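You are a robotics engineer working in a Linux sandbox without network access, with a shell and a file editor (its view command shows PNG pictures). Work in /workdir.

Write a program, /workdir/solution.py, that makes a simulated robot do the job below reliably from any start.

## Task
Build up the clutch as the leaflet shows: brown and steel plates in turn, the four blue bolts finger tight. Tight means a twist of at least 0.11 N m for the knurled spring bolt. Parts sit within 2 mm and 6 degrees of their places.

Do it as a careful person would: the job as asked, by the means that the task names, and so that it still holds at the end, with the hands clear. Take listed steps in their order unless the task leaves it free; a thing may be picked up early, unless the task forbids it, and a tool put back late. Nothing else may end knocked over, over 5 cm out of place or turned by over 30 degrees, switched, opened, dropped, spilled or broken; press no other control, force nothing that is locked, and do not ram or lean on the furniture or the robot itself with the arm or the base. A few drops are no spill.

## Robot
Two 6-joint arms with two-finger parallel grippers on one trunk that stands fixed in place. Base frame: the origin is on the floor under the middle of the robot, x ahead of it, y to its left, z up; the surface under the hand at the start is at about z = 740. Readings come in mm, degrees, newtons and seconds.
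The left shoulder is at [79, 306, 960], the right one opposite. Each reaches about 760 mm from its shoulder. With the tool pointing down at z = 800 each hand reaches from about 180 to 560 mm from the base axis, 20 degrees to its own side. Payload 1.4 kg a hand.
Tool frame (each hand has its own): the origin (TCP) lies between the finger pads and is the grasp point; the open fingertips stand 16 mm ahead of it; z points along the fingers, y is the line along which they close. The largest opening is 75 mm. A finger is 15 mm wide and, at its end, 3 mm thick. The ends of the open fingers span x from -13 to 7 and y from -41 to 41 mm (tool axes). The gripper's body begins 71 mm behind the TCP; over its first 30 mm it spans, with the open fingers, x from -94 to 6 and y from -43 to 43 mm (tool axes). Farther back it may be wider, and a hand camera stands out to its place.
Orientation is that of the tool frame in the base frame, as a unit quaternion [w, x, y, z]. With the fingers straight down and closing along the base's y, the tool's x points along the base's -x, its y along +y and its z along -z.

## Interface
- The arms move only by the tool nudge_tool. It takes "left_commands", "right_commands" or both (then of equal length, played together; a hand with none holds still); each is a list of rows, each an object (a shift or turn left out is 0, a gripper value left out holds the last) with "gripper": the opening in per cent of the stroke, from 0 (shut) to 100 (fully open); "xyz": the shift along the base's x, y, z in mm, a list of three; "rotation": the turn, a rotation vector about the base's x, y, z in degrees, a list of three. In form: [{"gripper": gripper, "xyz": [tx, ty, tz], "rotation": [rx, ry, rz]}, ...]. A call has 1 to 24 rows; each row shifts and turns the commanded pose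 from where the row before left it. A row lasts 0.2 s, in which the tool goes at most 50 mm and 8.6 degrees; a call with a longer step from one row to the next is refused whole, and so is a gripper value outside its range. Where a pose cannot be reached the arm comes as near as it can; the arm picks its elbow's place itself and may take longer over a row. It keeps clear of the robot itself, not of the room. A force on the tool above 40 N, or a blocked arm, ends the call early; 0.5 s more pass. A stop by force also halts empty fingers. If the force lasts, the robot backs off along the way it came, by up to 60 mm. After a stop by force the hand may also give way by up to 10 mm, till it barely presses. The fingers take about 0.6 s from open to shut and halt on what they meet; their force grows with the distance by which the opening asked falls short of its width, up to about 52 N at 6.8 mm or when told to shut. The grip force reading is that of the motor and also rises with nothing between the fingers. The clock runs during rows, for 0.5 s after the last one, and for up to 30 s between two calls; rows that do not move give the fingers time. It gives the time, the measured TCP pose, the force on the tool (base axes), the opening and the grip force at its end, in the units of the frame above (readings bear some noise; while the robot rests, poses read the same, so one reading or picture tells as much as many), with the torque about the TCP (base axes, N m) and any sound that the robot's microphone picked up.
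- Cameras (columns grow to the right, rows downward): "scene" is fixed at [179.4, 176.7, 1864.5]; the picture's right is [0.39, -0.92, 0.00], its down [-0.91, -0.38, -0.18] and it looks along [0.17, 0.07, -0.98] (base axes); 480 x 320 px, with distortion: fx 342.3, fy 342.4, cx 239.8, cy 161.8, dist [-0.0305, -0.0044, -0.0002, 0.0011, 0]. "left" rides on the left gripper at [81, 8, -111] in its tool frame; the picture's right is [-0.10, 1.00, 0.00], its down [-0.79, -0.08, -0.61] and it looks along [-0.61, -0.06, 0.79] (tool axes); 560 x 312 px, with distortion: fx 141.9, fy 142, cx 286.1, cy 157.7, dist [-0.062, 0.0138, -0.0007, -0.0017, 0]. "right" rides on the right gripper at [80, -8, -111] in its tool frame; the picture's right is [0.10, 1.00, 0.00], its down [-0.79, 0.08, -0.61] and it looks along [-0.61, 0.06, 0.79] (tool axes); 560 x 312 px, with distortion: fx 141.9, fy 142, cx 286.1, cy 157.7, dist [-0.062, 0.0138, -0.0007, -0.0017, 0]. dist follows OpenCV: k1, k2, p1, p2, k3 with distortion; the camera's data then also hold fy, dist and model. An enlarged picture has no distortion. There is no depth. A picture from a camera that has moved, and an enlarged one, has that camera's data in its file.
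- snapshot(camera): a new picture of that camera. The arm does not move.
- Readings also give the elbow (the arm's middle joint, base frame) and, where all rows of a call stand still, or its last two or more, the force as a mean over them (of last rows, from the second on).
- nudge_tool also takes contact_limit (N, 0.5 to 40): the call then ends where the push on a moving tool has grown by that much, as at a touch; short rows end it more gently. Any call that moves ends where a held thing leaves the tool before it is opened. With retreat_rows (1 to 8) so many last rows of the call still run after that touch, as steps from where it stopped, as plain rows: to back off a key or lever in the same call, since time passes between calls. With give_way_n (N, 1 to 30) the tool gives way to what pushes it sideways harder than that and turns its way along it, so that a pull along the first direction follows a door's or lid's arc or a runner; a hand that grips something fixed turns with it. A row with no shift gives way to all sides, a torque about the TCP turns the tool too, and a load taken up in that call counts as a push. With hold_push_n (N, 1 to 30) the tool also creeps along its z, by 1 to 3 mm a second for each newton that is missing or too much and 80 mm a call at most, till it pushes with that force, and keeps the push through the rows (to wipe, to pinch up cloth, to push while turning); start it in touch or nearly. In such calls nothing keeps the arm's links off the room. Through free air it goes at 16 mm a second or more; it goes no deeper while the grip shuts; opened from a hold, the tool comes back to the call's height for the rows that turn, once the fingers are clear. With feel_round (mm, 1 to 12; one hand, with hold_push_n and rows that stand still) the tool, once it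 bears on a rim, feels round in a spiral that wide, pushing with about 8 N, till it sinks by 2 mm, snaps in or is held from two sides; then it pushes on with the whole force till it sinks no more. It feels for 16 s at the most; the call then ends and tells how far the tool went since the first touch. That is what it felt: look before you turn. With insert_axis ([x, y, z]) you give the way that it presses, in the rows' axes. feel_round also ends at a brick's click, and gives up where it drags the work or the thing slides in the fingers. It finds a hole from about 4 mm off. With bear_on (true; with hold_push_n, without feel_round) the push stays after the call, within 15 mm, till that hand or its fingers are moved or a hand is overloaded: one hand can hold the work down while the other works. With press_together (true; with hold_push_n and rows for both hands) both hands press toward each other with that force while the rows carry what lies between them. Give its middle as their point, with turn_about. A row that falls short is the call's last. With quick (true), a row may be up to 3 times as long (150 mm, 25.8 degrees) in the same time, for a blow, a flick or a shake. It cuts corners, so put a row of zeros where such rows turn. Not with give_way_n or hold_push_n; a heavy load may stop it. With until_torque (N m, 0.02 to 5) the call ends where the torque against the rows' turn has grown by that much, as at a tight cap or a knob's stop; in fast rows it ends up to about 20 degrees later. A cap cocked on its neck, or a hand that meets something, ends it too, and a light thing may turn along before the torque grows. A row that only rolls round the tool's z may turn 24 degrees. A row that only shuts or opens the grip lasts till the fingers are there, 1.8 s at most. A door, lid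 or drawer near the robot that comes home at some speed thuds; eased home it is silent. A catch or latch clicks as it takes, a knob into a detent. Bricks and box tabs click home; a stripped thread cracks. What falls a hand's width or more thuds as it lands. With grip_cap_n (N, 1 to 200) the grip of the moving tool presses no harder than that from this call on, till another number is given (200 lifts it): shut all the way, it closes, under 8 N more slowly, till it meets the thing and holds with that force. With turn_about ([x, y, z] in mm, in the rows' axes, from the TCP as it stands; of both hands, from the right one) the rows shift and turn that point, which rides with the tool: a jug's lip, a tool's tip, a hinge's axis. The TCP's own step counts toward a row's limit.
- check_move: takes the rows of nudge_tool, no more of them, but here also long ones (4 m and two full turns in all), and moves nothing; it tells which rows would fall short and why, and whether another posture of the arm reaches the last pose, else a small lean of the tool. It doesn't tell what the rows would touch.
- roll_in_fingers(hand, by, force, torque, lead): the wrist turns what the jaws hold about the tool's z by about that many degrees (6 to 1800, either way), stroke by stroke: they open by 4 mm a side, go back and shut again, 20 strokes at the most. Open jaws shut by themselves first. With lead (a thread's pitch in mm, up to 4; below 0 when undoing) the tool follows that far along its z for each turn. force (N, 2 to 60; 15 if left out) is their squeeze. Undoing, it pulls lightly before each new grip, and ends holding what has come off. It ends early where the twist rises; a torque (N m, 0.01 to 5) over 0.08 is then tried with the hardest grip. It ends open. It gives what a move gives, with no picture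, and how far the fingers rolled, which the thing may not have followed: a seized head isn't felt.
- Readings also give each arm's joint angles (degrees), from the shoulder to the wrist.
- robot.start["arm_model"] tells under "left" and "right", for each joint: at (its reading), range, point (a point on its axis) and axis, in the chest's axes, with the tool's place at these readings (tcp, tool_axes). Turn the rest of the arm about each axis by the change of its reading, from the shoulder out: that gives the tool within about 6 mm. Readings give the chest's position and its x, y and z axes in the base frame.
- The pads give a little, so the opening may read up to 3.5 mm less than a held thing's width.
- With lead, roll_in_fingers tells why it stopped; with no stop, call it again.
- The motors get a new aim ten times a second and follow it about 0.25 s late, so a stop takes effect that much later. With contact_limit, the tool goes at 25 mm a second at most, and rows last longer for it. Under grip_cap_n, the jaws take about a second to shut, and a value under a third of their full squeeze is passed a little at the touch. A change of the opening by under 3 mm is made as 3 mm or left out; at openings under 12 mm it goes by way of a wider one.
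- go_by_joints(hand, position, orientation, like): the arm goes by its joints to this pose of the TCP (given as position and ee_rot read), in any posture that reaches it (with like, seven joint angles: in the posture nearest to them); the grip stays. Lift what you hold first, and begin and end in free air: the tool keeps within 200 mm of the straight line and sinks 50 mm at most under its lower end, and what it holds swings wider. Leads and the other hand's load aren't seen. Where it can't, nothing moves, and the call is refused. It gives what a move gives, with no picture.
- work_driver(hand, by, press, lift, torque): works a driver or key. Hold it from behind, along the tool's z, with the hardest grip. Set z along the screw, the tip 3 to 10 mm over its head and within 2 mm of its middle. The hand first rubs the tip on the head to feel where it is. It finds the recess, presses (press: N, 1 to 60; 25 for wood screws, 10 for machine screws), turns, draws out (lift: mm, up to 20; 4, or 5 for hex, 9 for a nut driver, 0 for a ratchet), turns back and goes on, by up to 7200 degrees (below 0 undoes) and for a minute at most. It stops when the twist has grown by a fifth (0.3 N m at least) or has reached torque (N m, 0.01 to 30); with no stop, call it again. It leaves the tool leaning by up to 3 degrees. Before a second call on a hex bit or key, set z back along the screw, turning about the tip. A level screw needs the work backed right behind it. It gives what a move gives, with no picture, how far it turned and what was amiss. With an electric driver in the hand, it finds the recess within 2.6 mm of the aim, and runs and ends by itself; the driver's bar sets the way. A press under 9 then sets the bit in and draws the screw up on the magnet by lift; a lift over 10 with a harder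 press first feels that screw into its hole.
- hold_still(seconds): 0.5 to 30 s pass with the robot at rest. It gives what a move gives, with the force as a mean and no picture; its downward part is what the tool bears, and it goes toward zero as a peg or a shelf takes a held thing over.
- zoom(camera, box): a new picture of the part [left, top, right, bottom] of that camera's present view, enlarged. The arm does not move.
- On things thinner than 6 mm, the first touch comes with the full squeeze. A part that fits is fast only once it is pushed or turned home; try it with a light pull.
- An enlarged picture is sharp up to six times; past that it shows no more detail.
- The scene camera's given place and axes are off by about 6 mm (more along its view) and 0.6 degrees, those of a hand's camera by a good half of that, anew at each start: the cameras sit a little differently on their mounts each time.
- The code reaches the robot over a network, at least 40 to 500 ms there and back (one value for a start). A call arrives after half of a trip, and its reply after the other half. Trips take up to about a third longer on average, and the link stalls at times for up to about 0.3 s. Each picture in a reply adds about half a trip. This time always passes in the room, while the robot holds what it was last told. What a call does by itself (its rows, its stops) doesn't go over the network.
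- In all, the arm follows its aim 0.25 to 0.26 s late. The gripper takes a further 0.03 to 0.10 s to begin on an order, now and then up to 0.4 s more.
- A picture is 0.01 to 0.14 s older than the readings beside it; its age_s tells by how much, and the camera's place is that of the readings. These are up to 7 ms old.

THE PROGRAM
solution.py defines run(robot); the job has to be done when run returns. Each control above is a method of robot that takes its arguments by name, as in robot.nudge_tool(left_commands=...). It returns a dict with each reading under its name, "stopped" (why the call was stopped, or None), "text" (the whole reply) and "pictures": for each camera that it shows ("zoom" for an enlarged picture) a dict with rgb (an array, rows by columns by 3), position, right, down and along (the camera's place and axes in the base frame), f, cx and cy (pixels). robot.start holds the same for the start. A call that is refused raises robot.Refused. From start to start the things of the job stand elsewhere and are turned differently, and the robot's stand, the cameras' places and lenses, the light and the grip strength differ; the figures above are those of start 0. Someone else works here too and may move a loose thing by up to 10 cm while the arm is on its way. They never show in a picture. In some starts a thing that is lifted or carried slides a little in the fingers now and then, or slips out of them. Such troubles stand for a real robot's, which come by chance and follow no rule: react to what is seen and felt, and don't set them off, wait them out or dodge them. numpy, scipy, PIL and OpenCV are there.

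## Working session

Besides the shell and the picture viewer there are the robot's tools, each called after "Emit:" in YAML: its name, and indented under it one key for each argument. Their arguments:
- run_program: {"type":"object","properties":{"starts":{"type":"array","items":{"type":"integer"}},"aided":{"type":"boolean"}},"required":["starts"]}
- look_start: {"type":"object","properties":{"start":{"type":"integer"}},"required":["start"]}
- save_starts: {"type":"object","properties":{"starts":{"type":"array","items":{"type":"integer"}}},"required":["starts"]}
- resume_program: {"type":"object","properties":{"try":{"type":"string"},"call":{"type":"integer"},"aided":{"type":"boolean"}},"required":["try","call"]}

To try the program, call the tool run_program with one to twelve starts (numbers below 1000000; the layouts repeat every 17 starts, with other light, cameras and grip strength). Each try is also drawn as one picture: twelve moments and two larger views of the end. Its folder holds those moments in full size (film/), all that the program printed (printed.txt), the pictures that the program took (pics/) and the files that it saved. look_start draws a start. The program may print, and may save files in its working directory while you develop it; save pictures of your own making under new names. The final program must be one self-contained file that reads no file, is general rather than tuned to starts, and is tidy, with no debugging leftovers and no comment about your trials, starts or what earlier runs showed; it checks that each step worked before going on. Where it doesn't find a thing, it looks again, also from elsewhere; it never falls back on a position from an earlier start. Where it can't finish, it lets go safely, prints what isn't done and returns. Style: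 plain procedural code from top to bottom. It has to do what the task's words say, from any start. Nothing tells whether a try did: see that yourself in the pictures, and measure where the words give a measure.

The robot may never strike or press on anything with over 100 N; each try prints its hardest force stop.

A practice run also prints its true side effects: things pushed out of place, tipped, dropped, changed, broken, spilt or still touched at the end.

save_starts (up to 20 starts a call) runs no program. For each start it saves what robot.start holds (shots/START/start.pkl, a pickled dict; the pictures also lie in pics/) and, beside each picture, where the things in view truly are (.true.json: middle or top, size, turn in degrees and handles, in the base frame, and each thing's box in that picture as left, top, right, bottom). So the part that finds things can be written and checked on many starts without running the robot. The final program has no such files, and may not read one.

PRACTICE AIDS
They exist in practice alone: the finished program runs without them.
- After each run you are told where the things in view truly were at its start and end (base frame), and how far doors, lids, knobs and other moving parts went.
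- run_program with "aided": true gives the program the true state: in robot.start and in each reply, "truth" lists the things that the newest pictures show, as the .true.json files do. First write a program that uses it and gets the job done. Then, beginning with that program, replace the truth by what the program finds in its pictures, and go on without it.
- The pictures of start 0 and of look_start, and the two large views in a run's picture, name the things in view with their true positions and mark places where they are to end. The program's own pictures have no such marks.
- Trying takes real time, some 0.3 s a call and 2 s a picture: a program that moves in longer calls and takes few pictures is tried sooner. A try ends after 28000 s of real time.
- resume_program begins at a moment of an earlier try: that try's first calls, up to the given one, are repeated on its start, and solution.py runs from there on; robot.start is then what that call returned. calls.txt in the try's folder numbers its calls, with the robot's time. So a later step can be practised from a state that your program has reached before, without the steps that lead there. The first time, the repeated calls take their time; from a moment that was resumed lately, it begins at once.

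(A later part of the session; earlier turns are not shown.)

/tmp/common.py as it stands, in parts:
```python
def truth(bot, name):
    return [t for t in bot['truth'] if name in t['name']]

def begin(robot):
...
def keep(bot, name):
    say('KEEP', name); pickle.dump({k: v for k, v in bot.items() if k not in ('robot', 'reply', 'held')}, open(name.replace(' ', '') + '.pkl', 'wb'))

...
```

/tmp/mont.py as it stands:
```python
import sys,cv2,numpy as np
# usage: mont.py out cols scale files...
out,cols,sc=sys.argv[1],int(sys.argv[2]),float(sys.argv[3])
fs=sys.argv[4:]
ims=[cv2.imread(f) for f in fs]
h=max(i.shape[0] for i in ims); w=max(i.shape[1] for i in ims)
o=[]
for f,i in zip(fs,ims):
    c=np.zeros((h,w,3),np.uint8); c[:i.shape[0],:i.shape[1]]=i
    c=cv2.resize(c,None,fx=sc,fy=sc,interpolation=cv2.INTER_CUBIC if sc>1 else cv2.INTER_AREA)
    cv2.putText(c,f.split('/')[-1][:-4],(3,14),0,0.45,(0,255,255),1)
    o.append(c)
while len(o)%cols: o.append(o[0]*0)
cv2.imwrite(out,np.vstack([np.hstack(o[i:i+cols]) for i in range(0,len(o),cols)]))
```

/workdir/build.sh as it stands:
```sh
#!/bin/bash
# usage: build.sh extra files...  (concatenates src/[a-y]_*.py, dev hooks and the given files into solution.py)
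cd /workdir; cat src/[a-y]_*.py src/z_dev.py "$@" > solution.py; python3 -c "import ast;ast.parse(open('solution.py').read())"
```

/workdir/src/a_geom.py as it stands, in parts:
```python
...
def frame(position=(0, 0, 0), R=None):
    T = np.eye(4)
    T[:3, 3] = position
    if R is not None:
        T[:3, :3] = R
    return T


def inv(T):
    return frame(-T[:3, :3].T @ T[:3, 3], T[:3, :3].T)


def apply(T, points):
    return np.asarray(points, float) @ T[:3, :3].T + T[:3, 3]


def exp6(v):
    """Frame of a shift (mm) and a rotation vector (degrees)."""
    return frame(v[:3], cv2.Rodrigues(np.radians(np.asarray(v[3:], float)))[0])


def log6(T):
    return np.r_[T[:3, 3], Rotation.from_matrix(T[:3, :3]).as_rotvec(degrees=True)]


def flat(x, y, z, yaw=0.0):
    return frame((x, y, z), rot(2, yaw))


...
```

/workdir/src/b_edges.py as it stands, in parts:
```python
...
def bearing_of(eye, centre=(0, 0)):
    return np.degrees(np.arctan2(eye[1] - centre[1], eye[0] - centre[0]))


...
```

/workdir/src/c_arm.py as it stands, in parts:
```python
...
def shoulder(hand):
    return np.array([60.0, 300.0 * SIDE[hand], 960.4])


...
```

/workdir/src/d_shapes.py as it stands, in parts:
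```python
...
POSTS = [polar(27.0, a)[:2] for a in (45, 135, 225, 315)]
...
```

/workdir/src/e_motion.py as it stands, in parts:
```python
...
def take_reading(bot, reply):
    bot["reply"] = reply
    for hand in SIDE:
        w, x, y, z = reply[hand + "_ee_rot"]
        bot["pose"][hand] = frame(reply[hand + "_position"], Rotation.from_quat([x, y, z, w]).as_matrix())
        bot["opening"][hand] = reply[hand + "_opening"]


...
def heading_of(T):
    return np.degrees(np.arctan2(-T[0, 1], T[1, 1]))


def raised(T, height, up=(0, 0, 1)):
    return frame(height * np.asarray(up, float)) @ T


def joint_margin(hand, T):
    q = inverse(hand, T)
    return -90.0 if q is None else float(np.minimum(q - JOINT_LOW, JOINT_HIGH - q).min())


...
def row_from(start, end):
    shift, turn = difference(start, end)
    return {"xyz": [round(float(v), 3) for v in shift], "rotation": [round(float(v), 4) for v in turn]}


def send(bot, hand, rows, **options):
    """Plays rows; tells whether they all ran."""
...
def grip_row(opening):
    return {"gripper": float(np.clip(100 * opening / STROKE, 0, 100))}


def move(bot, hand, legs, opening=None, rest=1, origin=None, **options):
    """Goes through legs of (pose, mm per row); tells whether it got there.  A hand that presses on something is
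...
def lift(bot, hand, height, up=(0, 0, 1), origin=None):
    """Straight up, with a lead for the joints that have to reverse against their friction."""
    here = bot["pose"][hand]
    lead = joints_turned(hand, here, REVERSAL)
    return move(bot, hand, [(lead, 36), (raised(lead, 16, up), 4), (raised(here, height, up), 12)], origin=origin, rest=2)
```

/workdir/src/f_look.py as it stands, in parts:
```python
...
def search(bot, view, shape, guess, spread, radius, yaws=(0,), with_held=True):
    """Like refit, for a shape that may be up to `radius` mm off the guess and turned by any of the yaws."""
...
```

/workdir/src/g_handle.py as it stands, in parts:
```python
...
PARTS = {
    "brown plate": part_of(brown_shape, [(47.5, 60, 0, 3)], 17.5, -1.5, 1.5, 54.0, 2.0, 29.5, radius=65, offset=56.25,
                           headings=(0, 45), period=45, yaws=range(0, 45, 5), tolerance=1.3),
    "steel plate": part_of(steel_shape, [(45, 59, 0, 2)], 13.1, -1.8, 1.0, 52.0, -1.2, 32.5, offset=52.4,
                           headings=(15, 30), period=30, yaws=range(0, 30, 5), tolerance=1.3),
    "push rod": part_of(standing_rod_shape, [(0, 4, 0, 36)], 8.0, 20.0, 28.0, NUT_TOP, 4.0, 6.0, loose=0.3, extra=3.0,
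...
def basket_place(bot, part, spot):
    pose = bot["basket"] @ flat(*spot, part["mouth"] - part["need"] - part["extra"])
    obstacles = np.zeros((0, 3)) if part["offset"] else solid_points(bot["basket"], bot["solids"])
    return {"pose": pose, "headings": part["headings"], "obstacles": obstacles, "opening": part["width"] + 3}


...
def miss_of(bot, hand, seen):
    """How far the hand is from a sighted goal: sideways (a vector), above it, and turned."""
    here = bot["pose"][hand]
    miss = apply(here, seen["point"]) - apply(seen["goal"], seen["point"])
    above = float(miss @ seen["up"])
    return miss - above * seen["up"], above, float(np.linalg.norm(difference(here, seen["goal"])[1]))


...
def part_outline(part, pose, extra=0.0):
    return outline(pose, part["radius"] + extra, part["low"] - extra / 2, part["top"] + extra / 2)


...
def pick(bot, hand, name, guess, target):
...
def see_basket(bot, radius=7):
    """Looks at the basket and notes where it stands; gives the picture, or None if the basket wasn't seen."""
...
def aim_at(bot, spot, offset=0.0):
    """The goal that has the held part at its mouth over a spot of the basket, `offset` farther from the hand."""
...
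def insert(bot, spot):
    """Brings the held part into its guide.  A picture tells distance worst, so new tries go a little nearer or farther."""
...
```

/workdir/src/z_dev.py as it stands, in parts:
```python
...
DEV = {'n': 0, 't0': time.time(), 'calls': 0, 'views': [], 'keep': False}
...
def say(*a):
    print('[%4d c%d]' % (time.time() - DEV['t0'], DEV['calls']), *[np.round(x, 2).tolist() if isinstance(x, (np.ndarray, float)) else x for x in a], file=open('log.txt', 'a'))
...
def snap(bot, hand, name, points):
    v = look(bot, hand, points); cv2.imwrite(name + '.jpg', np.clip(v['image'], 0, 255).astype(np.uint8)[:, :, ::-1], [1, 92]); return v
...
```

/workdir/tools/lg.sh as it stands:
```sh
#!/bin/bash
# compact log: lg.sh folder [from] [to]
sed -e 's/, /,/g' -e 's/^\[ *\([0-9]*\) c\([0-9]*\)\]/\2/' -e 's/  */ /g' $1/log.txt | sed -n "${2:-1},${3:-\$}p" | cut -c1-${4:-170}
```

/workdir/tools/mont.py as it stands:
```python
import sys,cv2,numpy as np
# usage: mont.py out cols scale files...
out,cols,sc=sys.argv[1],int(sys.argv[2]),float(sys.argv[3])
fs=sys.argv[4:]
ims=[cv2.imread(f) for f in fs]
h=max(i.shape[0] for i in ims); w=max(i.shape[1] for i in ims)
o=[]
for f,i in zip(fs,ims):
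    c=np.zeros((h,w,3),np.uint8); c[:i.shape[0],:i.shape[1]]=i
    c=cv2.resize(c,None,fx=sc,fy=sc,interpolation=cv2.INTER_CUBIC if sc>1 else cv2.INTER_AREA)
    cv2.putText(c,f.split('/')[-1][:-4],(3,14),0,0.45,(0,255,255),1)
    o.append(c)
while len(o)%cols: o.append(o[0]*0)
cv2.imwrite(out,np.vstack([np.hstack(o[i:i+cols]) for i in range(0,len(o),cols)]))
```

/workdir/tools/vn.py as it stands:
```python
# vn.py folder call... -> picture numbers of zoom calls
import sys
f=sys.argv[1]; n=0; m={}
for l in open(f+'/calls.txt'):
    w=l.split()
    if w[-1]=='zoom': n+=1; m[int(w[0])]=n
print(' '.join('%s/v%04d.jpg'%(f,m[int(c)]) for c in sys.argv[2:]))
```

```bash
cd /workdir && grep -n -e STOP -e SHORT -e FAIL -e TRUE runs/022_start{0,1,5}/log.txt | cut -c1-220
```

```text
runs/022_start0/log.txt:21:[  82 c23] TRUE brown [(0.0, 0.0, [770.0, 773.0], 0, -92.0)]
runs/022_start0/log.txt:47:[ 155 c48] TRUE steel [(0.0, 1.0, [773.0, 775.0], 0, -62.0)]
runs/022_start0/log.txt:72:[ 224 c73] TRUE brown [(0.0, 1.0, [775.0, 778.0], 0, -92.0), (0.0, 1.0, [770.0, 773.0], 0, -92.0)]
runs/022_start0/log.txt:93:[ 302 c94] TRUE steel [(0.0, 1.0, [773.0, 775.0], 0, -62.0), (0.0, 1.0, [778.0, 779.0], 0, -62.0)]
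runs/022_start0/log.txt:117:[ 381 c117] TRUE brown [(-1.0, 0.0, [779.0, 782.0], 0, -92.0), (0.0, 1.0, [775.0, 778.0], 0, -92.0), (0.0, 1.0, [770.0, 773.0], 0, -92.0)]
runs/022_start0/log.txt:141:[ 461 c140] TRUE steel [(0.0, -1.0, [780.0, 797.0], 5, -62.0), (0.0, 1.0, [773.0, 775.0], 0, -62.0), (0.0, 1.0, [778.0, 779.0], 0, -62.0)]
runs/022_start0/log.txt:164:[ 534 c163] TRUE brown [(-1.0, 0.0, [784.0, 787.0], 0, -92.0), (-1.0, 1.0, [779.0, 782.0], 0, -92.0), (0.0, 1.0, [775.0, 778.0], 0, -92.0), (0.0, 1.0, [770.0, 773.0], 0, -92.0)]
runs/022_start0/log.txt:251:[ 831 c239] TRUE rod [(0.0, 0.0, [746.0, 782.0], 0, -140.0)]
runs/022_start0/log.txt:275:[ 915 c263] TRUE pusher [(0.0, 0.0, [777.0, 798.0], 0, -138.0)]
runs/022_start0/log.txt:302:[1013 c291] TRUE bearing [(0.0, -1.0, [786.0, 789.0], 0, -34.0)]
runs/022_start0/log.txt:336:[1177 c325] TRUE washer [(-1.0, 0.0, [788.0, 790.0], 0, -34.0)]
runs/022_start0/log.txt:365:[1357 c355] TRUE red [(0.0, 1.0, [775.0, 809.0], 0, -92.0)]
runs/022_start0/log.txt:395:[1468 c384] TRUE clutch spring [(20.0, 19.0, [777.0, 807.0], 0, -78.0)]
runs/022_start0/log.txt:411:[1510 c399] INSERT FAILED spring
runs/022_start0/log.txt:413:[1520 c403] TRUE clutch spring [(-19.0, 20.0, [777.0, 807.0], 0, -101.0), (20.0, 19.0, [777.0, 807.0], 0, -78.0)]
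runs/022_start1/log.txt:26:[  99 c27] TRUE brown [(1.0, 0.0, [770.0, 773.0], 0, -91.0)]
runs/022_start1/log.txt:50:[ 165 c50] TRUE steel [(1.0, 1.0, [773.0, 775.0], 0, -91.0)]
runs/022_start1/log.txt:73:[ 224 c73] TRUE brown [(0.0, 0.0, [775.0, 778.0], 0, -136.0), (1.0, 0.0, [770.0, 773.0], 0, -91.0)]
runs/022_start1/log.txt:100:[ 306 c100] TRUE steel [(1.0, 0.0, [778.0, 779.0], 0, -92.0), (1.0, 1.0, [773.0, 775.0], 0, -91.0)]
runs/022_start1/log.txt:128:[ 398 c127] TRUE brown [(0.0, 1.0, [779.0, 782.0], 0, -92.0), (0.0, 0.0, [775.0, 778.0], 0, -136.0), (1.0, 0.0, [770.0, 773.0], 0, -91.0)]
runs/022_start1/log.txt:210:[ 667 c193] INSERT FAILED steel plate
runs/022_start1/log.txt:212:[ 678 c197] TRUE steel [(1.0, 0.0, [778.0, 779.0], 0, -92.0), (1.0, 1.0, [773.0, 775.0], 0, -91.0), (0.0, 1.0, [782.0, 784.0], 0, -92.0)]
runs/022_start1/log.txt:236:[ 749 c220] TRUE brown [(0.0, 0.0, [784.0, 787.0], 0, -92.0), (0.0, 1.0, [779.0, 782.0], 0, -92.0), (0.0, 0.0, [775.0, 778.0], 0, -136.0), (1.0, 0.0, [770.0, 773.0], 0, -91.0)]
runs/022_start1/log.txt:283:[ 864 c260] TRUE rod [(0.0, 1.0, [746.0, 782.0], 0, -39.0)]
runs/022_start1/log.txt:308:[ 935 c286] TRUE pusher [(1.0, 1.0, [777.0, 798.0], 0, -43.0)]
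runs/022_start1/log.txt:318:[ 965 c295] STOP left stopped in row 8 (left hand): the force on the tool passed its limit at 43 N (the readings are from after the stop); the commanded pose is now the measured one [1.3, 0.8,
runs/022_start1/log.txt:340:[1053 c318] TRUE bearing [(-1.0, 0.0, [786.0, 789.0], 0, -61.0)]
runs/022_start1/log.txt:352:[1103 c329] STOP left stopped in row 8 (left hand): the force on the tool passed its limit at 48 N (the readings are from after the stop); the commanded pose is now the measured one [3.0, 0.0,
runs/022_start1/log.txt:379:[1262 c356] TRUE washer [(1.0, 2.0, [788.0, 790.0], 0, -57.0)]
runs/022_start1/log.txt:409:[1402 c386] TRUE red [(1.0, 0.0, [775.0, 809.0], 0, 89.0)]
runs/022_start1/log.txt:438:[1497 c415] TRUE clutch spring [(20.0, 19.0, [777.0, 807.0], 0, -69.0)]
runs/022_start1/log.txt:470:[1592 c446] TRUE clutch spring [(20.0, 19.0, [777.0, 807.0], 0, -69.0), (-18.0, 20.0, [777.0, 807.0], 0, -89.0)]
runs/022_start5/log.txt:21:[  88 c23] TRUE brown [(0.0, 0.0, [770.0, 773.0], 0, -126.0)]
runs/022_start5/log.txt:45:[ 154 c46] TRUE steel [(0.0, 0.0, [773.0, 775.0], 0, -81.0)]
runs/022_start5/log.txt:56:[ 179 c56] STOP left stopped in row 9 (left hand): the held thing left the tool; the commanded pose is now the measured one [0.0, -0.1, -0.7]
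runs/022_start5/log.txt:57:[ 179 c56] SHORT by 160.08 []
runs/022_start5/log.txt:61:[ 187 c59] INSERT FAILED brown plate
runs/022_start5/log.txt:63:[ 193 c63] TRUE brown [(0.0, 0.0, [770.0, 773.0], 0, -126.0)]
runs/022_start5/log.txt:152:[ 496 c133] INSERT FAILED steel plate
runs/022_start5/log.txt:154:[ 506 c137] TRUE steel [(0.0, 0.0, [775.0, 776.0], 0, -81.0), (0.0, 0.0, [773.0, 775.0], 0, -81.0)]
runs/022_start5/log.txt:181:[ 622 c164] TRUE brown [(0.0, 0.0, [776.0, 779.0], 0, -81.0), (-62.0, 19.0, [725.0, 839.0], 40, -128.0), (0.0, 0.0, [770.0, 773.0], 0, -126.0)]
runs/022_start5/log.txt:214:[ 791 c193] TRUE steel [(-1.0, 0.0, [775.0, 776.0], 0, -80.0), (-1.0, 0.0, [773.0, 775.0], 0, -80.0), (0.0, 0.0, [773.0, 815.0], 14, -83.0)]
runs/022_start5/log.txt:237:[ 884 c216] TRUE brown [(-1.0, -1.0, [775.0, 812.0], 11, -81.0), (0.0, -1.0, [776.0, 779.0], 0, -81.0), (-1.0, 0.0, [770.0, 773.0], 0, -126.0)]
runs/022_start5/log.txt:260:[ 971 c241] TRUE rod [(-1.0, 0.0, [746.0, 782.0], 0, -160.0)]
runs/022_start5/log.txt:288:[1067 c269] TRUE pusher [(-1.0, 0.0, [777.0, 798.0], 0, -39.0)]
runs/022_start5/log.txt:319:[1311 c301] TRUE bearing [(-1.0, 0.0, [786.0, 789.0], 0, -56.0)]
runs/022_start5/log.txt:331:[1403 c312] STOP left stopped in row 8 (left hand): the force on the tool passed its limit at 44 N (the readings are from after the stop); the commanded pose is now the measured one [1.7, 0.6,
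runs/022_start5/log.txt:366:[1576 c345] TRUE washer [(0.0, -2.0, [785.0, 806.0], 33, -36.0)]
runs/022_start5/log.txt:377:[1619 c355] STOP left stopped in row 12 (left hand): the held thing left the tool; the commanded pose is now the measured one [1.5, -1.3, 0.2]
runs/022_start5/log.txt:378:[1619 c355] SHORT by 73.01 []
runs/022_start5/log.txt:401:[1663 c377] TRUE red []
runs/022_start5/log.txt:406:[1692 c381] PICK FAILED spring
runs/022_start5/log.txt:411:[1739 c386] STOP left stopped in row 9 (left hand): the force on the tool passed its limit at 40 N (the readings are from after the stop); the commanded pose is now the measured one [3.0, -1.0
runs/022_start5/log.txt:412:[1739 c386] SHORT by 18.09 []
runs/022_start5/log.txt:448:[1901 c420] TRUE clutch spring [(-19.0, 15.0, [795.0, 830.0], 16, -87.0)]
```

View /workdir/runs/022_start5/film.png

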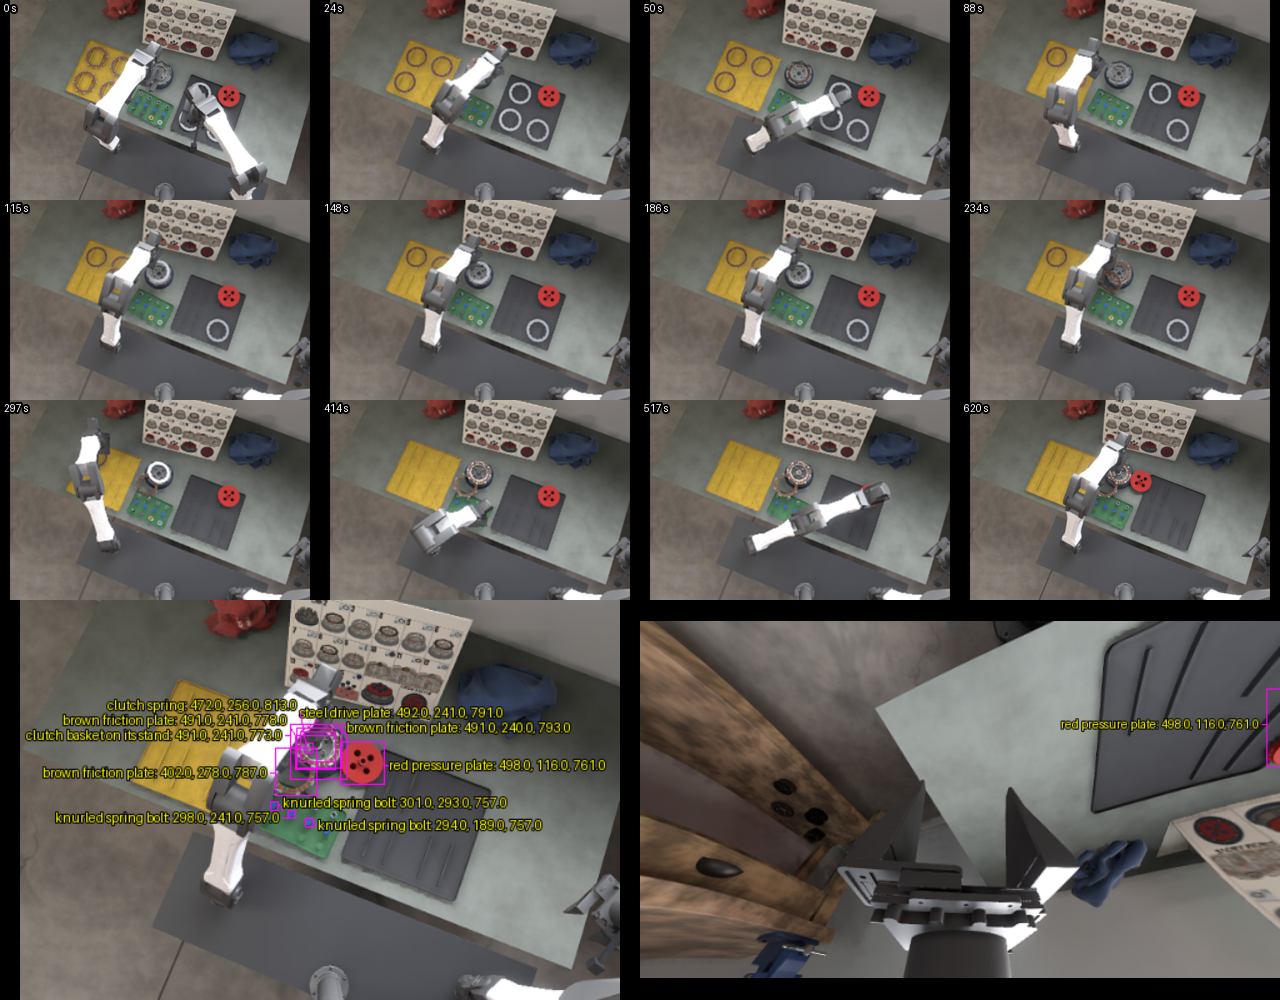

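```bash
cd /workdir && ls runs/022_start5 | grep -v '^v0' ; sed -n '52,60p;350,358p' runs/022_start5/calls.txt | cut -c1-250; cat runs/022_start5/printed.txt | head; grep -h 'in hand' runs/022_start5/log.txt | cut -c1-120
```

```text
brownplate164.pkl
brownplate216.pkl
brownplate23.pkl
brownplate63.pkl
calls.txt
film
film.png
log.txt
needlebearing301.pkl
pics
pressureplate377.pkl
printed.txt
pusher269.pkl
pushrod241.pkl
solution.py
spring420.pkl
steelplate137.pkl
steelplate193.pkl
steelplate46.pkl
views.pkl
washer345.pkl
52 81.1 s zoom
53 82.4 s nudge_tool
54 84.9 s nudge_tool
55 85.1 s zoom
56 88.3 s nudge_tool
57 88.5 s zoom
58 91.8 s nudge_tool
59 92.0 s zoom
60 93.5 s nudge_tool
350 523.2 s nudge_tool
351 523.4 s zoom
352 524.7 s nudge_tool
353 527.2 s nudge_tool
354 527.4 s zoom
355 531.2 s nudge_tool
356 531.4 s zoom
357 534.2 s nudge_tool
358 534.4 s zoom
[  43 c11] in hand 0.96 [-0.01, -0.48, 0.49, 0.83, -0.15, 0.15] 17.1
[ 111 c32] in hand 0.94 [0.32, -0.12, 1.06, -0.34, -0.15, -0.1] 11.4
[ 174 c55] in hand 0.96 [0.19, -0.46, 0.84, 0.3, -0.18, -0.01] 17.1
[ 216 c72] in hand 0.96 [0.47, -0.15, 2.08, -1.52, 0.04, 0.06] 11.4
[ 544 c150] in hand 0.85 [-0.81, 0.24, 0.07, -0.06, 0.03, -0.77] 17.1
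[ 649 c173] in hand 0.97 [0.04, -0.02, 0.47, -0.44, -0.02, -0.09] 11.4
[ 814 c202] in hand 0.96 [0.03, -0.47, 0.56, 0.65, -0.08, -0.05] 17.1
[ 916 c226] in hand 0.69 [0.15, 0.15, 0.46, 0.35, -0.18, 0.0] 6.5
[1005 c252] in hand 0.64 [0.57, -0.23, 1.11, -0.25, -1.08, -0.0] 9.9
[1227 c286] in hand 0.68 [-0.16, 0.36, 0.73, 0.17, -0.79, 0.0] 24.3
[1476 c322] in hand 0.58 [0.43, -0.35, 1.87, 4.9, -10.52, -0.0] 23.2
[1608 c354] in hand 0.94 [-0.0, -0.21, 0.09, -0.2, 0.04, 0.14] 22.8
[1799 c398] in hand 0.53 [-0.27, 0.78, -0.55, 0.63, -0.11, 0.06] 16.0
```

```bash
cd /workdir
sed -n '309,320p;341,353p' runs/022_start1/log.txt | cut -c1-150; sed -n '396,412p' runs/022_start0/log.txt | cut -c1-150
cat > /tmp/run12.py <<'EOF'

def bolt_truth(bot, tag):
    hand = 'left'; r = bot['robot'].snapshot(camera=hand); DEV['calls'] += 1
    t = r['truth']; t = t['things'] if isinstance(t, dict) else t
    b = truth(bot, 'basket')[0]['centre']
    say('TRUE', tag, len(t), [(x['centre'][0] - b[0], x['centre'][1] - b[1], x['foot_top_z'], x['tilt'], x['yaw']) for x in t if 'bolt' in x['name'] and np.hypot(x['centre'][0] - b[0], x['centre'][1] - b[1]) < 70])

def see_bolt(bot, spot, z):
    view = see_basket(bot)
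    if view is None: return None
    pose, share = search(bot, view, bolt_shape, bot['basket'] @ flat(*spot, z), (1, 1, 5, 1, 1, 1), 6)
    r = log6(inv(bot['basket'] @ flat(*spot, 0)) @ pose); say('bolt seen', share, r); return r[2]

def told(bot, r, tag):
    take_reading(bot, r); DEV['calls'] += 1
    say(tag, r['stopped'], [l for l in r['text'].split('\n') if not l.startswith(('left_', 'right_', 'chest'))], r['left_moment'], r['left_wrist_force'])

def run(robot):
    bot = begin(robot); hand = 'left'; part = PARTS['bolt']
    near = np.hypot(*(bot['basket'][:2, 3] - [60, 300])) < 480
    global plan_grasp
    full = plan_grasp
    if near: plan_grasp = lambda h, p, s, t, leans=None: full(h, p, s, t, [0])
    spots = sorted(POSTS, key=lambda s: -np.hypot(*(apply(bot['basket'], [*s, 0])[:2] - [60, 300])))
    for n, spot in enumerate(spots[:2]):
        plan = pick(bot, hand, 'bolt', bot['where']['bolt'].pop(0), basket_place(bot, part, spot))
        if not plan: return say('PICK FAILED')
        snap(bot, hand, 'held%d' % n, part_outline(part, bot['pose'][hand] @ bot['held'][hand]['pose'], 4))
        sent = insert(bot, spot)
        if sent is None: say('INSERT FAILED'); sent = bot['pose'][hand]
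        bolt_truth(bot, 'inserted')
        up = bot['basket'][:3, 2]
        for k in range(4):
            lower = raised(sent, -2.5, up); move(bot, hand, [(lower, 2.5)], origin=sent); sent = lower
            see_basket(bot); aside, above, turn = miss_of(bot, hand, aim_at(bot, spot))
            say('deeper', k, aside, above, bot['reply']['left_wrist_force'])
            if above - (-3 - 2.5 * k) > 4: break
        bolt_truth(bot, 'pushed'); keep(bot, 'bolt%d' % DEV['calls'])
        z = 80 + above
        if near:
            for k in range(14):
                told(bot, robot.roll_in_fingers(hand=hand, by=(180 if k < 2 else 720), force=15, torque=0.15, lead=1.0), 'roll')
                bot['held'][hand] = None
                bolt_truth(bot, 'rolled'); z = see_bolt(bot, spot, z) or z
                if k > 1 and ('twist' in bot['reply']['text'] and 'no stop' not in bot['reply']['text']) and z < 68: break
            for cap in (8, 15, 25):
                told(bot, robot.nudge_tool(left_commands=[grip_row(0)], grip_cap_n=cap), 'grip')
                for j in range(3):
                    told(bot, robot.nudge_tool(left_commands=[{'rotation': [0, 0, -5]}] * 2 + [{}] * 2), 'turn')
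                bolt_truth(bot, 'cap %d' % cap)
                told(bot, robot.nudge_tool(left_commands=[grip_row(28)] + [{'rotation': [0, 0, 7.5]}] * 4, grip_cap_n=200), 'back')
        else:
            held = bot['held'][hand]; axis = apply(bot['pose'][hand] @ held['pose'], [0, 0, 0])
            about = lambda a, dz: frame(axis + dz * up) @ exp6(np.r_[0, 0, 0, up * a]) @ frame(-axis)
            base = sent; mid = bearing_of(axis, shoulder(hand)) - heading_of(base); at = 0.0
            say('lean', plan['lean'], 'mid', mid, 'margins', [(a, round(joint_margin(hand, about(mid + a, 0) @ base))) for a in range(-50, 51, 10)])
            ok = [a for a in range(-40, 41, 5) if joint_margin(hand, about(mid + a, 0) @ base) > 2]
            hi, lo, dz = mid + max(ok), mid + min(ok), 0.0
            def arcrows(a, b, z0, z1):
                c = int(np.ceil(abs(b - a) / 8.0)) or 1
                P = [about(a + (b - a) * i / c, z0 + (z1 - z0) * i / c) @ base for i in range(c + 1)]
                return [row_from(*p) for p in zip(P, P[1:])]
            for k in range(12):
                d = max(at - lo, 0) / 360
                send(bot, hand, arcrows(at, lo, dz, dz - d) + [{}], grip_cap_n=15); dz -= d
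                say('turned', bot['reply']['left_wrist_force'], bot['reply']['left_moment'], bot['opening'][hand])
                send(bot, hand, [grip_row(32), {}]); bot['held'][hand] = None
                if k % 3 == 0:
                    z = see_bolt(bot, spot, z) or z; say('axis in tool at end', apply(inv(bot['pose'][hand]) @ bot['basket'], [*spot, z]), held['pose'][:3, 3]); bolt_truth(bot, 'stroke')
                send(bot, hand, arcrows(lo, hi, dz, dz) + [{}]); at = hi
                if k % 3 == 0:
                    z = see_bolt(bot, spot, z) or z; say('axis in tool at start', apply(inv(bot['pose'][hand]) @ bot['basket'], [*spot, z])); bolt_truth(bot, 'back')
                send(bot, hand, [grip_row(0)], grip_cap_n=15)
            send(bot, hand, [grip_row(32), {}], grip_cap_n=200); bolt_truth(bot, 'end')
        bot['held'][hand] = None
        lift(bot, hand, 45, up)
        if not near: break
EOF
./build.sh /tmp/common.py /tmp/run12.py && python -c "import solution"
```

```text
[ 935 c286] KEEP pusher286
[ 942 c288] found needle bearing 1.0 [-4.87, -17.07, 4.31, -4.44, -1.8, 0.0]
[ 942 c288] plan 8 -65.01 25.0 72.08 [18.01, 47.85, 74.91, 44.75, 84.55, -19.82]
[ 946 c290]    part 0.9 5.77
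[ 946 c290]    steer 0.0 aside [2.6, 2.5, 0.24] above 13.17 turn 1.22
[ 951 c292]    part 0.87 6.29
[ 951 c292]    steer 0.0 aside [-0.45, -1.26, -0.03] above 3.88 turn 1.04
[ 958 c294]    part 0.88 6.08
[ 958 c294]    steer 0.0 aside [-0.11, -0.56, -0.0] above 3.6 turn 1.26
[ 965 c295] STOP left stopped in row 8 (left hand): the force on the tool passed its limit at 43 N (the readings are from after the stop); the command
[ 967 c296]    part 0.86 6.28
[ 967 c296]    steer 0.0 aside [-0.27, -0.53, -0.02] above 3.92 turn 0.69
[1053 c318] KEEP needle bearing318
[1062 c320] found washer 1.0 [-7.17, -20.14, 4.79, -5.31, -1.38, 0.0]
[1062 c320] plan 8 -65.05 30.0 63.77 [17.8, 48.03, 74.5, 45.27, 85.41, -15.02]
[1067 c322]    part 0.83 6.73
[1067 c322]    steer 0.0 aside [2.75, 2.53, 0.26] above 11.98 turn 1.41
[1073 c324]    part 0.8 7.27
[1073 c324]    steer 0.0 aside [-0.75, -1.03, -0.06] above 4.2 turn 1.15
[1082 c326]    part 0.78 7.32
[1082 c326]    steer 0.0 aside [-0.83, -0.98, -0.07] above 3.92 turn 1.36
[1095 c328]    part 0.77 6.47
[1095 c328]    steer 0.0 aside [-1.09, -0.88, -0.09] above 3.94 turn 0.75
[1103 c329] STOP left stopped in row 8 (left hand): the force on the tool passed its limit at 48 N (the readings are from after the stop); the command
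[1105 c330]    part 0.79 6.91
[1468 c384] KEEP spring384
[1476 c386] found spring 0.84 [-7.74, -2.86, -2.96, -5.15, 2.6, -119.47]
[1476 c386] plan 8 -1.56 -140.0 20.19 [-0.72, 44.12, 78.0, 54.17, 87.4, -16.42]
[1480 c388]    part 0.57 4.57
[1480 c388]    steer 0.0 aside [-3.06, -0.66, 0.25] above 17.21 turn 0.28
[1484 c390]    part 0.5 5.73
[1484 c390]    steer 0.0 aside [-5.35, -0.01, 0.53] above 4.23 turn 1.53
[1489 c392]    part 0.48 5.85
[1489 c392]    steer 0.0 aside [0.1, -0.77, 0.0] above -0.2 turn 0.28
[1489 c392] at grasp [-0.56, -0.59, 0.2, -0.22, -0.05, -0.16]
[1492 c393] grip 15.9 51.9
[1498 c395] in hand 0.48 [0.62, 0.35, 0.32, 0.66, -1.03, -0.03] 15.5
[1504 c397]    basket 0.97
[1510 c399]    basket 0.35
[1510 c399]    held None [0.62, 0.35, 0.32, 0.66, -1.03, -0.03]
[1510 c399] INSERT FAILED spring
[1519 c402]    basket 0.63
```

Emit:
run_program:
  starts: [0,2,16]
  aided: true

```text
start 0: the program ran to its end; ended at 242 s after 187 calls; force stops 0; side effects: none; picture: runs/023_start0/film.png
truly, at the start (base frame, mm): clutch basket on its stand middle [499.0, 291.0, 773.0], turned -92.0 degrees; brown friction plate middle [469.0, 674.0, 752.0], turned -68.0 degrees; steel drive plate middle [477.0, 47.0, 752.0], turned -90.0 degrees; brown friction plate middle [468.0, 520.0, 752.0], turned -68.0 degrees; steel drive plate middle [323.0, 47.0, 752.0], turned -90.0 degrees; brown friction plate middle [315.0, 675.0, 752.0], turned -68.0 degrees; steel drive plate middle [323.0, -107.0, 752.0], turned -90.0 degrees; brown friction plate middle [314.0, 521.0, 752.0], turned -68.0 degrees; clutch push rod middle [271.0, 372.0, 762.0], turned -97.0 degrees; clutch pusher middle [264.0, 321.0, 754.0], turned -97.0 degrees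; needle thrust bearing middle [258.0, 269.0, 752.0], turned -97.0 degrees; thrust washer middle [251.0, 217.0, 752.0], turned -97.0 degrees; red pressure plate middle [477.0, -107.0, 761.0], turned -90.0 degrees; clutch spring middle [358.0, 361.0, 759.0], turned -97.0 degrees; clutch spring middle [352.0, 310.0, 759.0], turned -97.0 degrees; clutch spring middle [345.0, 258.0, 759.0], turned -97.0 degrees
truly, at the end (base frame, mm): clutch basket on its stand middle [499.0, 291.0, 773.0], turned -92.0 degrees; brown friction plate middle [469.0, 674.0, 752.0], turned -68.0 degrees; steel drive plate middle [477.0, 47.0, 752.0], turned -90.0 degrees; brown friction plate middle [468.0, 520.0, 752.0], turned -68.0 degrees; steel drive plate middle [323.0, 47.0, 752.0], turned -90.0 degrees; brown friction plate middle [315.0, 675.0, 752.0], turned -68.0 degrees; steel drive plate middle [323.0, -107.0, 752.0], turned -90.0 degrees; brown friction plate middle [314.0, 521.0, 752.0], turned -68.0 degrees; clutch push rod middle [271.0, 372.0, 762.0], turned -97.0 degrees; clutch pusher middle [264.0, 321.0, 754.0], turned -97.0 degrees; needle thrust bearing middle [258.0, 269.0, 752.0], turned -97.0 degrees; thrust washer middle [251.0, 217.0, 752.0], turned -97.0 degrees; red pressure plate middle [477.0, -107.0, 761.0], turned -90.0 degrees; clutch spring middle [358.0, 361.0, 759.0], turned -97.0 degrees; clutch spring middle [352.0, 310.0, 759.0], turned -97.0 degrees; clutch spring middle [345.0, 258.0, 759.0], turned -97.0 degrees

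start 2: the program ran to its end; ended at 180 s after 110 calls; force stops 0; side effects: none; picture: runs/023_start2/film.png
truly, at the start (base frame, mm): clutch basket on its stand middle [590.0, 79.0, 773.0], turned -92.0 degrees; brown friction plate middle [584.0, 459.0, 752.0], turned -62.0 degrees; steel drive plate middle [577.0, -153.0, 752.0], turned -90.0 degrees; brown friction plate middle [598.0, 306.0, 752.0], turned -62.0 degrees; steel drive plate middle [423.0, -153.0, 752.0], turned -90.0 degrees; brown friction plate middle [430.0, 445.0, 752.0], turned -62.0 degrees; steel drive plate middle [423.0, -307.0, 752.0], turned -90.0 degrees; brown friction plate middle [444.0, 292.0, 752.0], turned -62.0 degrees; clutch push rod middle [359.0, 143.0, 762.0], turned -93.0 degrees; clutch pusher middle [357.0, 91.0, 754.0], turned -93.0 degrees; needle thrust bearing middle [354.0, 39.0, 752.0], turned -93.0 degrees; thrust washer middle [352.0, -13.0, 752.0], turned -93.0 degrees; red pressure plate middle [577.0, -307.0, 761.0], turned -90.0 degrees; clutch spring middle [456.0, 158.0, 759.0], turned 66.0 degrees; clutch spring middle [458.0, 73.0, 759.0], turned 35.0 degrees; clutch spring middle [442.0, 35.0, 759.0], turned -93.0 degrees
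truly, at the end (base frame, mm): clutch basket on its stand middle [590.0, 79.0, 773.0], turned -92.0 degrees; brown friction plate middle [584.0, 459.0, 752.0], turned -62.0 degrees; steel drive plate middle [577.0, -153.0, 752.0], turned -90.0 degrees; brown friction plate middle [598.0, 306.0, 752.0], turned -62.0 degrees; steel drive plate middle [423.0, -153.0, 752.0], turned -90.0 degrees; brown friction plate middle [430.0, 445.0, 752.0], turned -62.0 degrees; steel drive plate middle [423.0, -307.0, 752.0], turned -90.0 degrees; brown friction plate middle [444.0, 292.0, 752.0], turned -62.0 degrees; clutch pusher middle [357.0, 91.0, 754.0], turned -93.0 degrees; needle thrust bearing middle [354.0, 40.0, 752.0], turned -93.0 degrees; thrust washer middle [352.0, -12.0, 752.0], turned -93.0 degrees; red pressure plate middle [577.0, -307.0, 761.0], turned -90.0 degrees; clutch spring middle [456.0, 158.0, 759.0], turned 66.0 degrees; clutch spring middle [458.0, 73.0, 759.0], turned 35.0 degrees; clutch spring middle [442.0, 35.0, 759.0], turned -93.0 degrees; clutch spring middle [454.0, -2.0, 759.0], turned 75.0 degrees

start 16: the program crashed; ended at 4 s after 2 calls; force stops 0; side effects: none; picture: runs/023_start16/film.png
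truly, at the start (base frame, mm): clutch basket on its stand middle [639.0, 27.0, 773.0], turned -86.0 degrees; brown friction plate middle [662.0, 422.0, 752.0], turned -68.0 degrees; steel drive plate middle [627.0, -203.0, 752.0], turned -90.0 degrees; brown friction plate middle [659.0, 268.0, 752.0], turned -68.0 degrees; steel drive plate middle [473.0, -203.0, 752.0], turned -90.0 degrees; brown friction plate middle [508.0, 425.0, 752.0], turned -68.0 degrees; steel drive plate middle [473.0, -357.0, 752.0], turned -90.0 degrees; brown friction plate middle [505.0, 271.0, 752.0], turned -68.0 degrees; clutch pusher middle [423.0, 45.0, 754.0], turned -92.0 degrees; needle thrust bearing middle [421.0, -7.0, 752.0], turned -92.0 degrees; thrust washer middle [420.0, -59.0, 752.0], turned -92.0 degrees; red pressure plate middle [627.0, -357.0, 761.0], turned -90.0 degrees; clutch spring middle [512.0, 94.0, 759.0], turned -92.0 degrees; clutch spring middle [675.0, -88.0, 755.0], turned -126.0 degrees; clutch spring middle [521.0, 2.0, 759.0], turned 32.0 degrees; clutch spring middle [508.0, -62.0, 759.0], turned -92.0 degrees
truly, at the end (base frame, mm): clutch basket on its stand middle [639.0, 27.0, 773.0], turned -86.0 degrees; brown friction plate middle [662.0, 422.0, 752.0], turned -68.0 degrees; steel drive plate middle [627.0, -203.0, 752.0], turned -90.0 degrees; brown friction plate middle [659.0, 268.0, 752.0], turned -68.0 degrees; steel drive plate middle [473.0, -203.0, 752.0], turned -90.0 degrees; brown friction plate middle [508.0, 425.0, 752.0], turned -68.0 degrees; steel drive plate middle [473.0, -357.0, 752.0], turned -90.0 degrees; brown friction plate middle [505.0, 271.0, 752.0], turned -68.0 degrees; clutch pusher middle [423.0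, 45.0, 754.0], turned -92.0 degrees; needle thrust bearing middle [421.0, -7.0, 752.0], turned -92.0 degrees; thrust washer middle [420.0, -59.0, 752.0], turned -92.0 degrees; red pressure plate middle [627.0, -357.0, 761.0], turned -90.0 degrees; clutch spring middle [512.0, 94.0, 759.0], turned -92.0 degrees; clutch spring middle [675.0, -88.0, 755.0], turned -126.0 degrees; clutch spring middle [521.0, 2.0, 759.0], turned 32.0 degrees; clutch spring middle [508.0, -62.0, 759.0], turned -92.0 degrees
Traceback (most recent call last):
  File "solution.py", line 1098, in run
    plan = pick(bot, hand, 'bolt', bot['where']['bolt'].pop(0), basket_place(bot, part, spot))
  File "solution.py", line 877, in pick
    travel(bot, hand, raised(guess @ plan["grasp"], clear + 25), part["width"] + part["gap"])
                                     ~~~~^^^^^^^^^
TypeError: 'NoneType' object is not subscriptable
```

```bash
cd /workdir && tools/lg.sh runs/023_start0 1 100 330 | grep -v -e ' basket' -e ' part'
```

```text
1 mount 0.79 [4.31,-3.5,-3.11,0.13,-0.06,-0.05]
4 found bolt 0.98 [-5.04,-6.76,0.61,-1.2,4.59,-0.0]
4 plan 0 15.0 -100.0 45.43 [4.17,48.32,69.15,62.54,90.0,-82.83]
6 steer 0.0 aside [-2.79,-0.62,0.26] above 15.93 turn 0.66
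8 steer 0.0 aside [-1.91,-0.39,0.19] above 1.76 turn 1.11
10 steer 0.0 aside [-0.5,0.13,0.05] above 0.3 turn 1.35
10 at grasp [0.48,-0.01,-0.34,-0.52,1.24,0.1]
11 grip 17.8 52.6
13 in hand 0.7 [1.11,0.41,-0.76,0.55,-6.8,-0.03] 17.8
19 held 0.75 [0.94,0.16,-0.69,1.64,-6.79,-0.02]
19 steer 3.5 aside [0.49,-1.9,0.14] above 11.09 turn 0.88
21 held 0.81 [0.86,0.19,-0.72,1.47,-6.42,-0.02]
21 steer 3.5 aside [-0.16,-1.31,0.1] above 3.18 turn 0.85
23 held 0.82 [0.88,0.27,-0.73,1.61,-6.52,-0.01]
23 steer 3.5 aside [-0.57,-0.31,0.03] above 3.26 turn 1.11
25 lower -2.5 aside [-0.75,-0.27,0.03] above -2.33 turn 0.99 [-0.3,-0.3,3.1]
26 TRUE inserted 16 []
28 deeper 0 [-0.36,0.71,0.03] -2.53 [4.5,-1.6,7.3]
30 deeper 1 [-0.39,0.79,0.03] -2.65 [0.6,-2.5,9.3]
32 deeper 2 [-0.47,0.83,0.04] -2.72 [3.4,-3.4,12.0]
33 TRUE pushed 16 []
33 KEEP bolt33
34 roll the grip shut on nothing ['t: 58.9','fingers rolled: 0.0','strokes: 0','stopped: the grip shut on nothing'] [-0.04,0.05,0.02] [0.2,-0.1,0.6]
35 TRUE rolled 16 []
36 bolt seen 0.0 [3.42,2.39,72.02,-0.04,0.23,-0.0]
37 roll the jaws are shut,and hold nothing ['t: 61.6','fingers rolled: 0.0','strokes: 0','stopped: the jaws are shut,and hold nothing'] [0.03,0.0,-0.03] [0.6,-0.5,0.1]
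38 TRUE rolled 16 []
39 bolt seen 0.0 [3.39,2.24,71.18,-0.0,0.03,0.0]
40 roll the jaws are shut,and hold nothing ['t: 64.4','fingers rolled: 0.0','strokes: 0','stopped: the jaws are shut,and hold nothing'] [0.02,0.05,-0.01] [0.1,0.1,0.9]
41 TRUE rolled 16 []
42 bolt seen 0.0 [3.33,2.13,70.72,0.14,-0.0,-0.0]
43 roll the jaws are shut,and hold nothing ['t: 67.1','fingers rolled: 0.0','strokes: 0','stopped: the jaws are shut,and hold nothing'] [-0.02,0.04,0.02] [0.4,-0.5,0.4]
44 TRUE rolled 16 []
45 bolt seen 0.0 [3.24,1.42,69.54,0.03,0.16,-0.0]
46 roll the jaws are shut,and hold nothing ['t: 69.8','fingers rolled: 0.0','strokes: 0','stopped: the jaws are shut,and hold nothing'] [0.02,0.06,0.0] [0.7,0.5,0.2]
47 TRUE rolled 16 []
48 bolt seen 0.0 [3.16,1.39,69.19,0.07,0.14,0.0]
49 roll the jaws are shut,and hold nothing ['t: 72.5','fingers rolled: 0.0','strokes: 0','stopped: the jaws are shut,and hold nothing'] [0.0,0.05,-0.04] [-0.3,0.4,-0.6]
50 TRUE rolled 16 []
51 bolt seen 0.0 [3.21,1.34,69.28,0.05,0.11,0.0]
52 roll the jaws are shut,and hold nothing ['t: 75.3','fingers rolled: 0.0','strokes: 0','stopped: the jaws are shut,and hold nothing'] [-0.02,0.0,0.02] [0.5,1.4,0.7]
53 TRUE rolled 16 []
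54 bolt seen 0.0 [3.18,1.58,69.44,0.15,-0.02,-0.0]
55 roll the jaws are shut,and hold nothing ['t: 78.1','fingers rolled: 0.0','strokes: 0','stopped: the jaws are shut,and hold nothing'] [-0.01,0.02,-0.02] [0.3,-1.4,0.5]
56 TRUE rolled 16 []
57 bolt seen 0.0 [3.18,1.47,69.23,0.09,0.13,-0.0]
58 roll the jaws are shut,and hold nothing ['t: 80.8','fingers rolled: 0.0','strokes: 0','stopped: the jaws are shut,and hold nothing'] [-0.03,0.05,0.03] [0.2,0.3,0.4]
59 TRUE rolled 16 []
60 bolt seen 0.0 [3.17,1.45,69.11,0.15,0.04,-0.0]
61 roll the jaws are shut,and hold nothing ['t: 83.5','fingers rolled: 0.0','strokes: 0','stopped: the jaws are shut,and hold nothing'] [0.01,0.01,-0.03] [-0.5,1.3,0.2]
62 TRUE rolled 16 []
63 bolt seen 0.0 [3.24,1.39,69.2,0.08,0.11,0.0]
64 roll the jaws are shut,and hold nothing ['t: 86.3','fingers rolled: 0.0','strokes: 0','stopped: the jaws are shut,and hold nothing'] [0.0,0.01,-0.02] [0.7,-0.1,0.2]
65 TRUE rolled 16 []
66 bolt seen 0.0 [3.22,1.42,69.34,0.16,0.07,-0.0]
67 roll the jaws are shut,and hold nothing ['t: 89.0','fingers rolled: 0.0','strokes: 0','stopped: the jaws are shut,and hold nothing'] [-0.01,-0.01,0.01] [-0.4,0.4,0.0]
68 TRUE rolled 16 []
69 bolt seen 0.0 [3.22,1.45,69.22,0.14,0.05,-0.0]
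70 roll the jaws are shut,and hold nothing ['t: 91.7','fingers rolled: 0.0','strokes: 0','stopped: the jaws are shut,and hold nothing'] [0.0,0.0,0.03] [0.1,0.5,-0.7]
71 TRUE rolled 16 []
72 bolt seen 0.0 [3.24,1.37,69.43,0.13,0.1,-0.0]
73 roll the jaws are shut,and hold nothing ['t: 94.4','fingers rolled: 0.0','strokes: 0','stopped: the jaws are shut,and hold nothing'] [0.01,0.02,-0.01] [0.1,0.0,0.7]
74 TRUE rolled 16 []
75 bolt seen 0.0 [3.19,1.42,69.2,0.13,0.07,-0.0]
76 grip None ['t: 95.8',"left joints allow a turn about the tool's z of: [20.0,-220.0]"] [0.02,0.01,-0.03] [0.0,0.1,0.0]
77 turn None ['t: 97.3',"left joints allow a turn about the tool's z of: [10.0,-230.0]"] [-0.03,0.0,0.04] [6.3,-0.2,-0.8]
78 turn None ['t: 98.8',"left joints allow a turn about the tool's z of: [0.0,-240.0]"] [-0.06,0.0,0.03] [5.0,-0.7,-0.7]
79 turn None ['t: 99.8','left hand out of reach,approached as far as the arm can: row 2 (row 2: joint 6 at its end (1 is at the shoulder); short by 1.0 mm and 5.0 degrees)',"left joints allow a turn about the tool's z of: [0.0,-240.0]"] [-0.05,0.04,0.07] [6.7,-0.6,-1.7]
80 TRUE cap 8 16 []
81 back None ['t: 102.0',"left joints allow a turn about the tool's z of: [30.0,-210.0]"] [0.0,-0.03,-0.05] [-6.7,1.0,0.5]
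82 grip None ['t: 104.2',"left joints allow a turn about the tool's z of: [30.0,-210.0]"] [0.05,-0.03,-0.03] [-6.3,0.7,0.2]
83 turn None ['t: 105.7',"left joints allow a turn about the tool's z of: [20.0,-220.0]"] [-0.04,0.04,0.07] [4.6,-0.6,-0.2]
84 turn None ['t: 107.1',"left joints allow a turn about the tool's z of: [10.0,-230.0]"] [-0.05,0.06,0.01] [5.6,0.0,-0.9]
85 turn None ['t: 108.6',"left joints allow a turn about the tool's z of: [0.0,-240.0]"] [-0.01,0.06,0.06] [5.5,-0.6,-0.6]
86 TRUE cap 15 16 []
```

```bash
cd /workdir && python tools/vn.py runs/023_start0 23 25 32 36 && python tools/mont.py /tmp/m.png 2 1 runs/023_start0/held0.jpg $(python tools/vn.py runs/023_start0 23 32 36); tools/lg.sh runs/023_start2 1 100 230 | grep -v -e ' basket' -e ' part' | head -40; grep -A12 '^start\|moving' runs/023_start0/printed.txt | head -20
```

```text
runs/023_start0/v0011.jpg runs/023_start0/v0012.jpg runs/023_start0/v0015.jpg runs/023_start0/v0016.jpg
1 mount 0.98 [-2.38,-0.58,2.18,-0.15,-0.06,-0.01]
4 found bolt 1.0 [1.03,-3.63,4.07,-0.4,-1.24,-0.0]
4 plan 44 -25.0 5.0 46.68 [24.0,49.85,75.14,11.03,91.39,1.44]
6 steer 0.0 aside [2.14,-0.93,0.05] above 16.5 turn 0.11
8 steer 0.0 aside [1.0,0.07,0.05] above -1.56 turn 1.78
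10 steer 0.0 aside [1.86,0.36,0.13] above 0.54 turn 1.2
12 steer 0.0 aside [0.67,0.88,0.05] above -1.29 turn 0.3
12 at grasp [-0.97,-0.48,1.28,0.16,-0.16,-0.19]
13 grip 18.1 60.1
15 in hand 0.54 [-0.19,0.25,-0.13,1.81,4.63,-0.01] 18.1
20 held 0.91 [0.49,0.19,0.44,-0.58,-0.19,0.0]
20 steer 3.5 aside [2.7,0.19,0.08] above 12.16 turn 5.28
22 held 0.9 [-0.18,0.64,-0.85,2.63,7.54,-0.02]
22 steer 3.5 aside [-3.18,0.47,-0.09] above 11.54 turn 8.4
24 held 0.94 [0.16,0.21,0.49,-0.16,0.78,-0.0]
24 steer 3.5 aside [2.35,0.28,0.07] above 11.24 turn 7.22
26 held 0.83 [-0.27,0.56,-0.81,2.81,7.52,-0.02]
26 steer 3.5 aside [-2.73,0.53,-0.08] above 12.27 turn 7.5
28 held 0.93 [0.06,0.15,0.41,0.02,1.01,-0.0]
28 steer 3.5 aside [2.1,-0.83,0.06] above 11.39 turn 6.97
30 held 0.8 [-0.31,0.57,-0.85,3.34,7.16,-0.02]
30 steer 3.5 aside [-1.38,0.21,-0.04] above 13.06 turn 6.78
32 held 0.93 [0.01,0.05,0.49,-0.48,1.08,-0.0]
32 steer 3.5 aside [1.39,-0.21,0.04] above 12.59 turn 7.13
34 held 0.88 [-0.13,0.65,-0.89,2.68,7.21,-0.01]
34 steer 3.5 aside [-2.77,0.8,-0.08] above 11.97 turn 7.0
36 held 0.94 [0.22,0.25,0.49,-0.25,0.66,-0.0]
36 steer 3.5 aside [2.18,0.7,0.06] above 13.15 turn 7.3
38 held 0.71 [-0.24,0.59,-0.91,2.62,6.8,-0.01]
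38 steer 3.5 aside [-1.98,-0.29,-0.06] above 12.07 turn 6.89
39 INSERT FAILED
40 TRUE inserted 16 []
42 deeper 0 [1.07,-0.18,0.03] 8.98 [-0.9,-0.2,2.4]
43 TRUE pushed 16 []
43 KEEP bolt43
43 lean 44 mid -2.12 margins [(-50,22),(-40,34),(-30,42),(-20,47),(-10,50),(0,51),(10,50),(20,47),(30,42),(40,33),(50,21)]
44 turned [-4.5,1.1,-0.2] [-0.01,-0.03,0.02] 18.6
46 axis in tool at end [10.21,-2.58,14.54] [7.99,0.46,16.14]
47 TRUE stroke 16 []
49 bolt seen 0.0 [0.0,-0.0,88.98,0.0,0.0,0.0]
```

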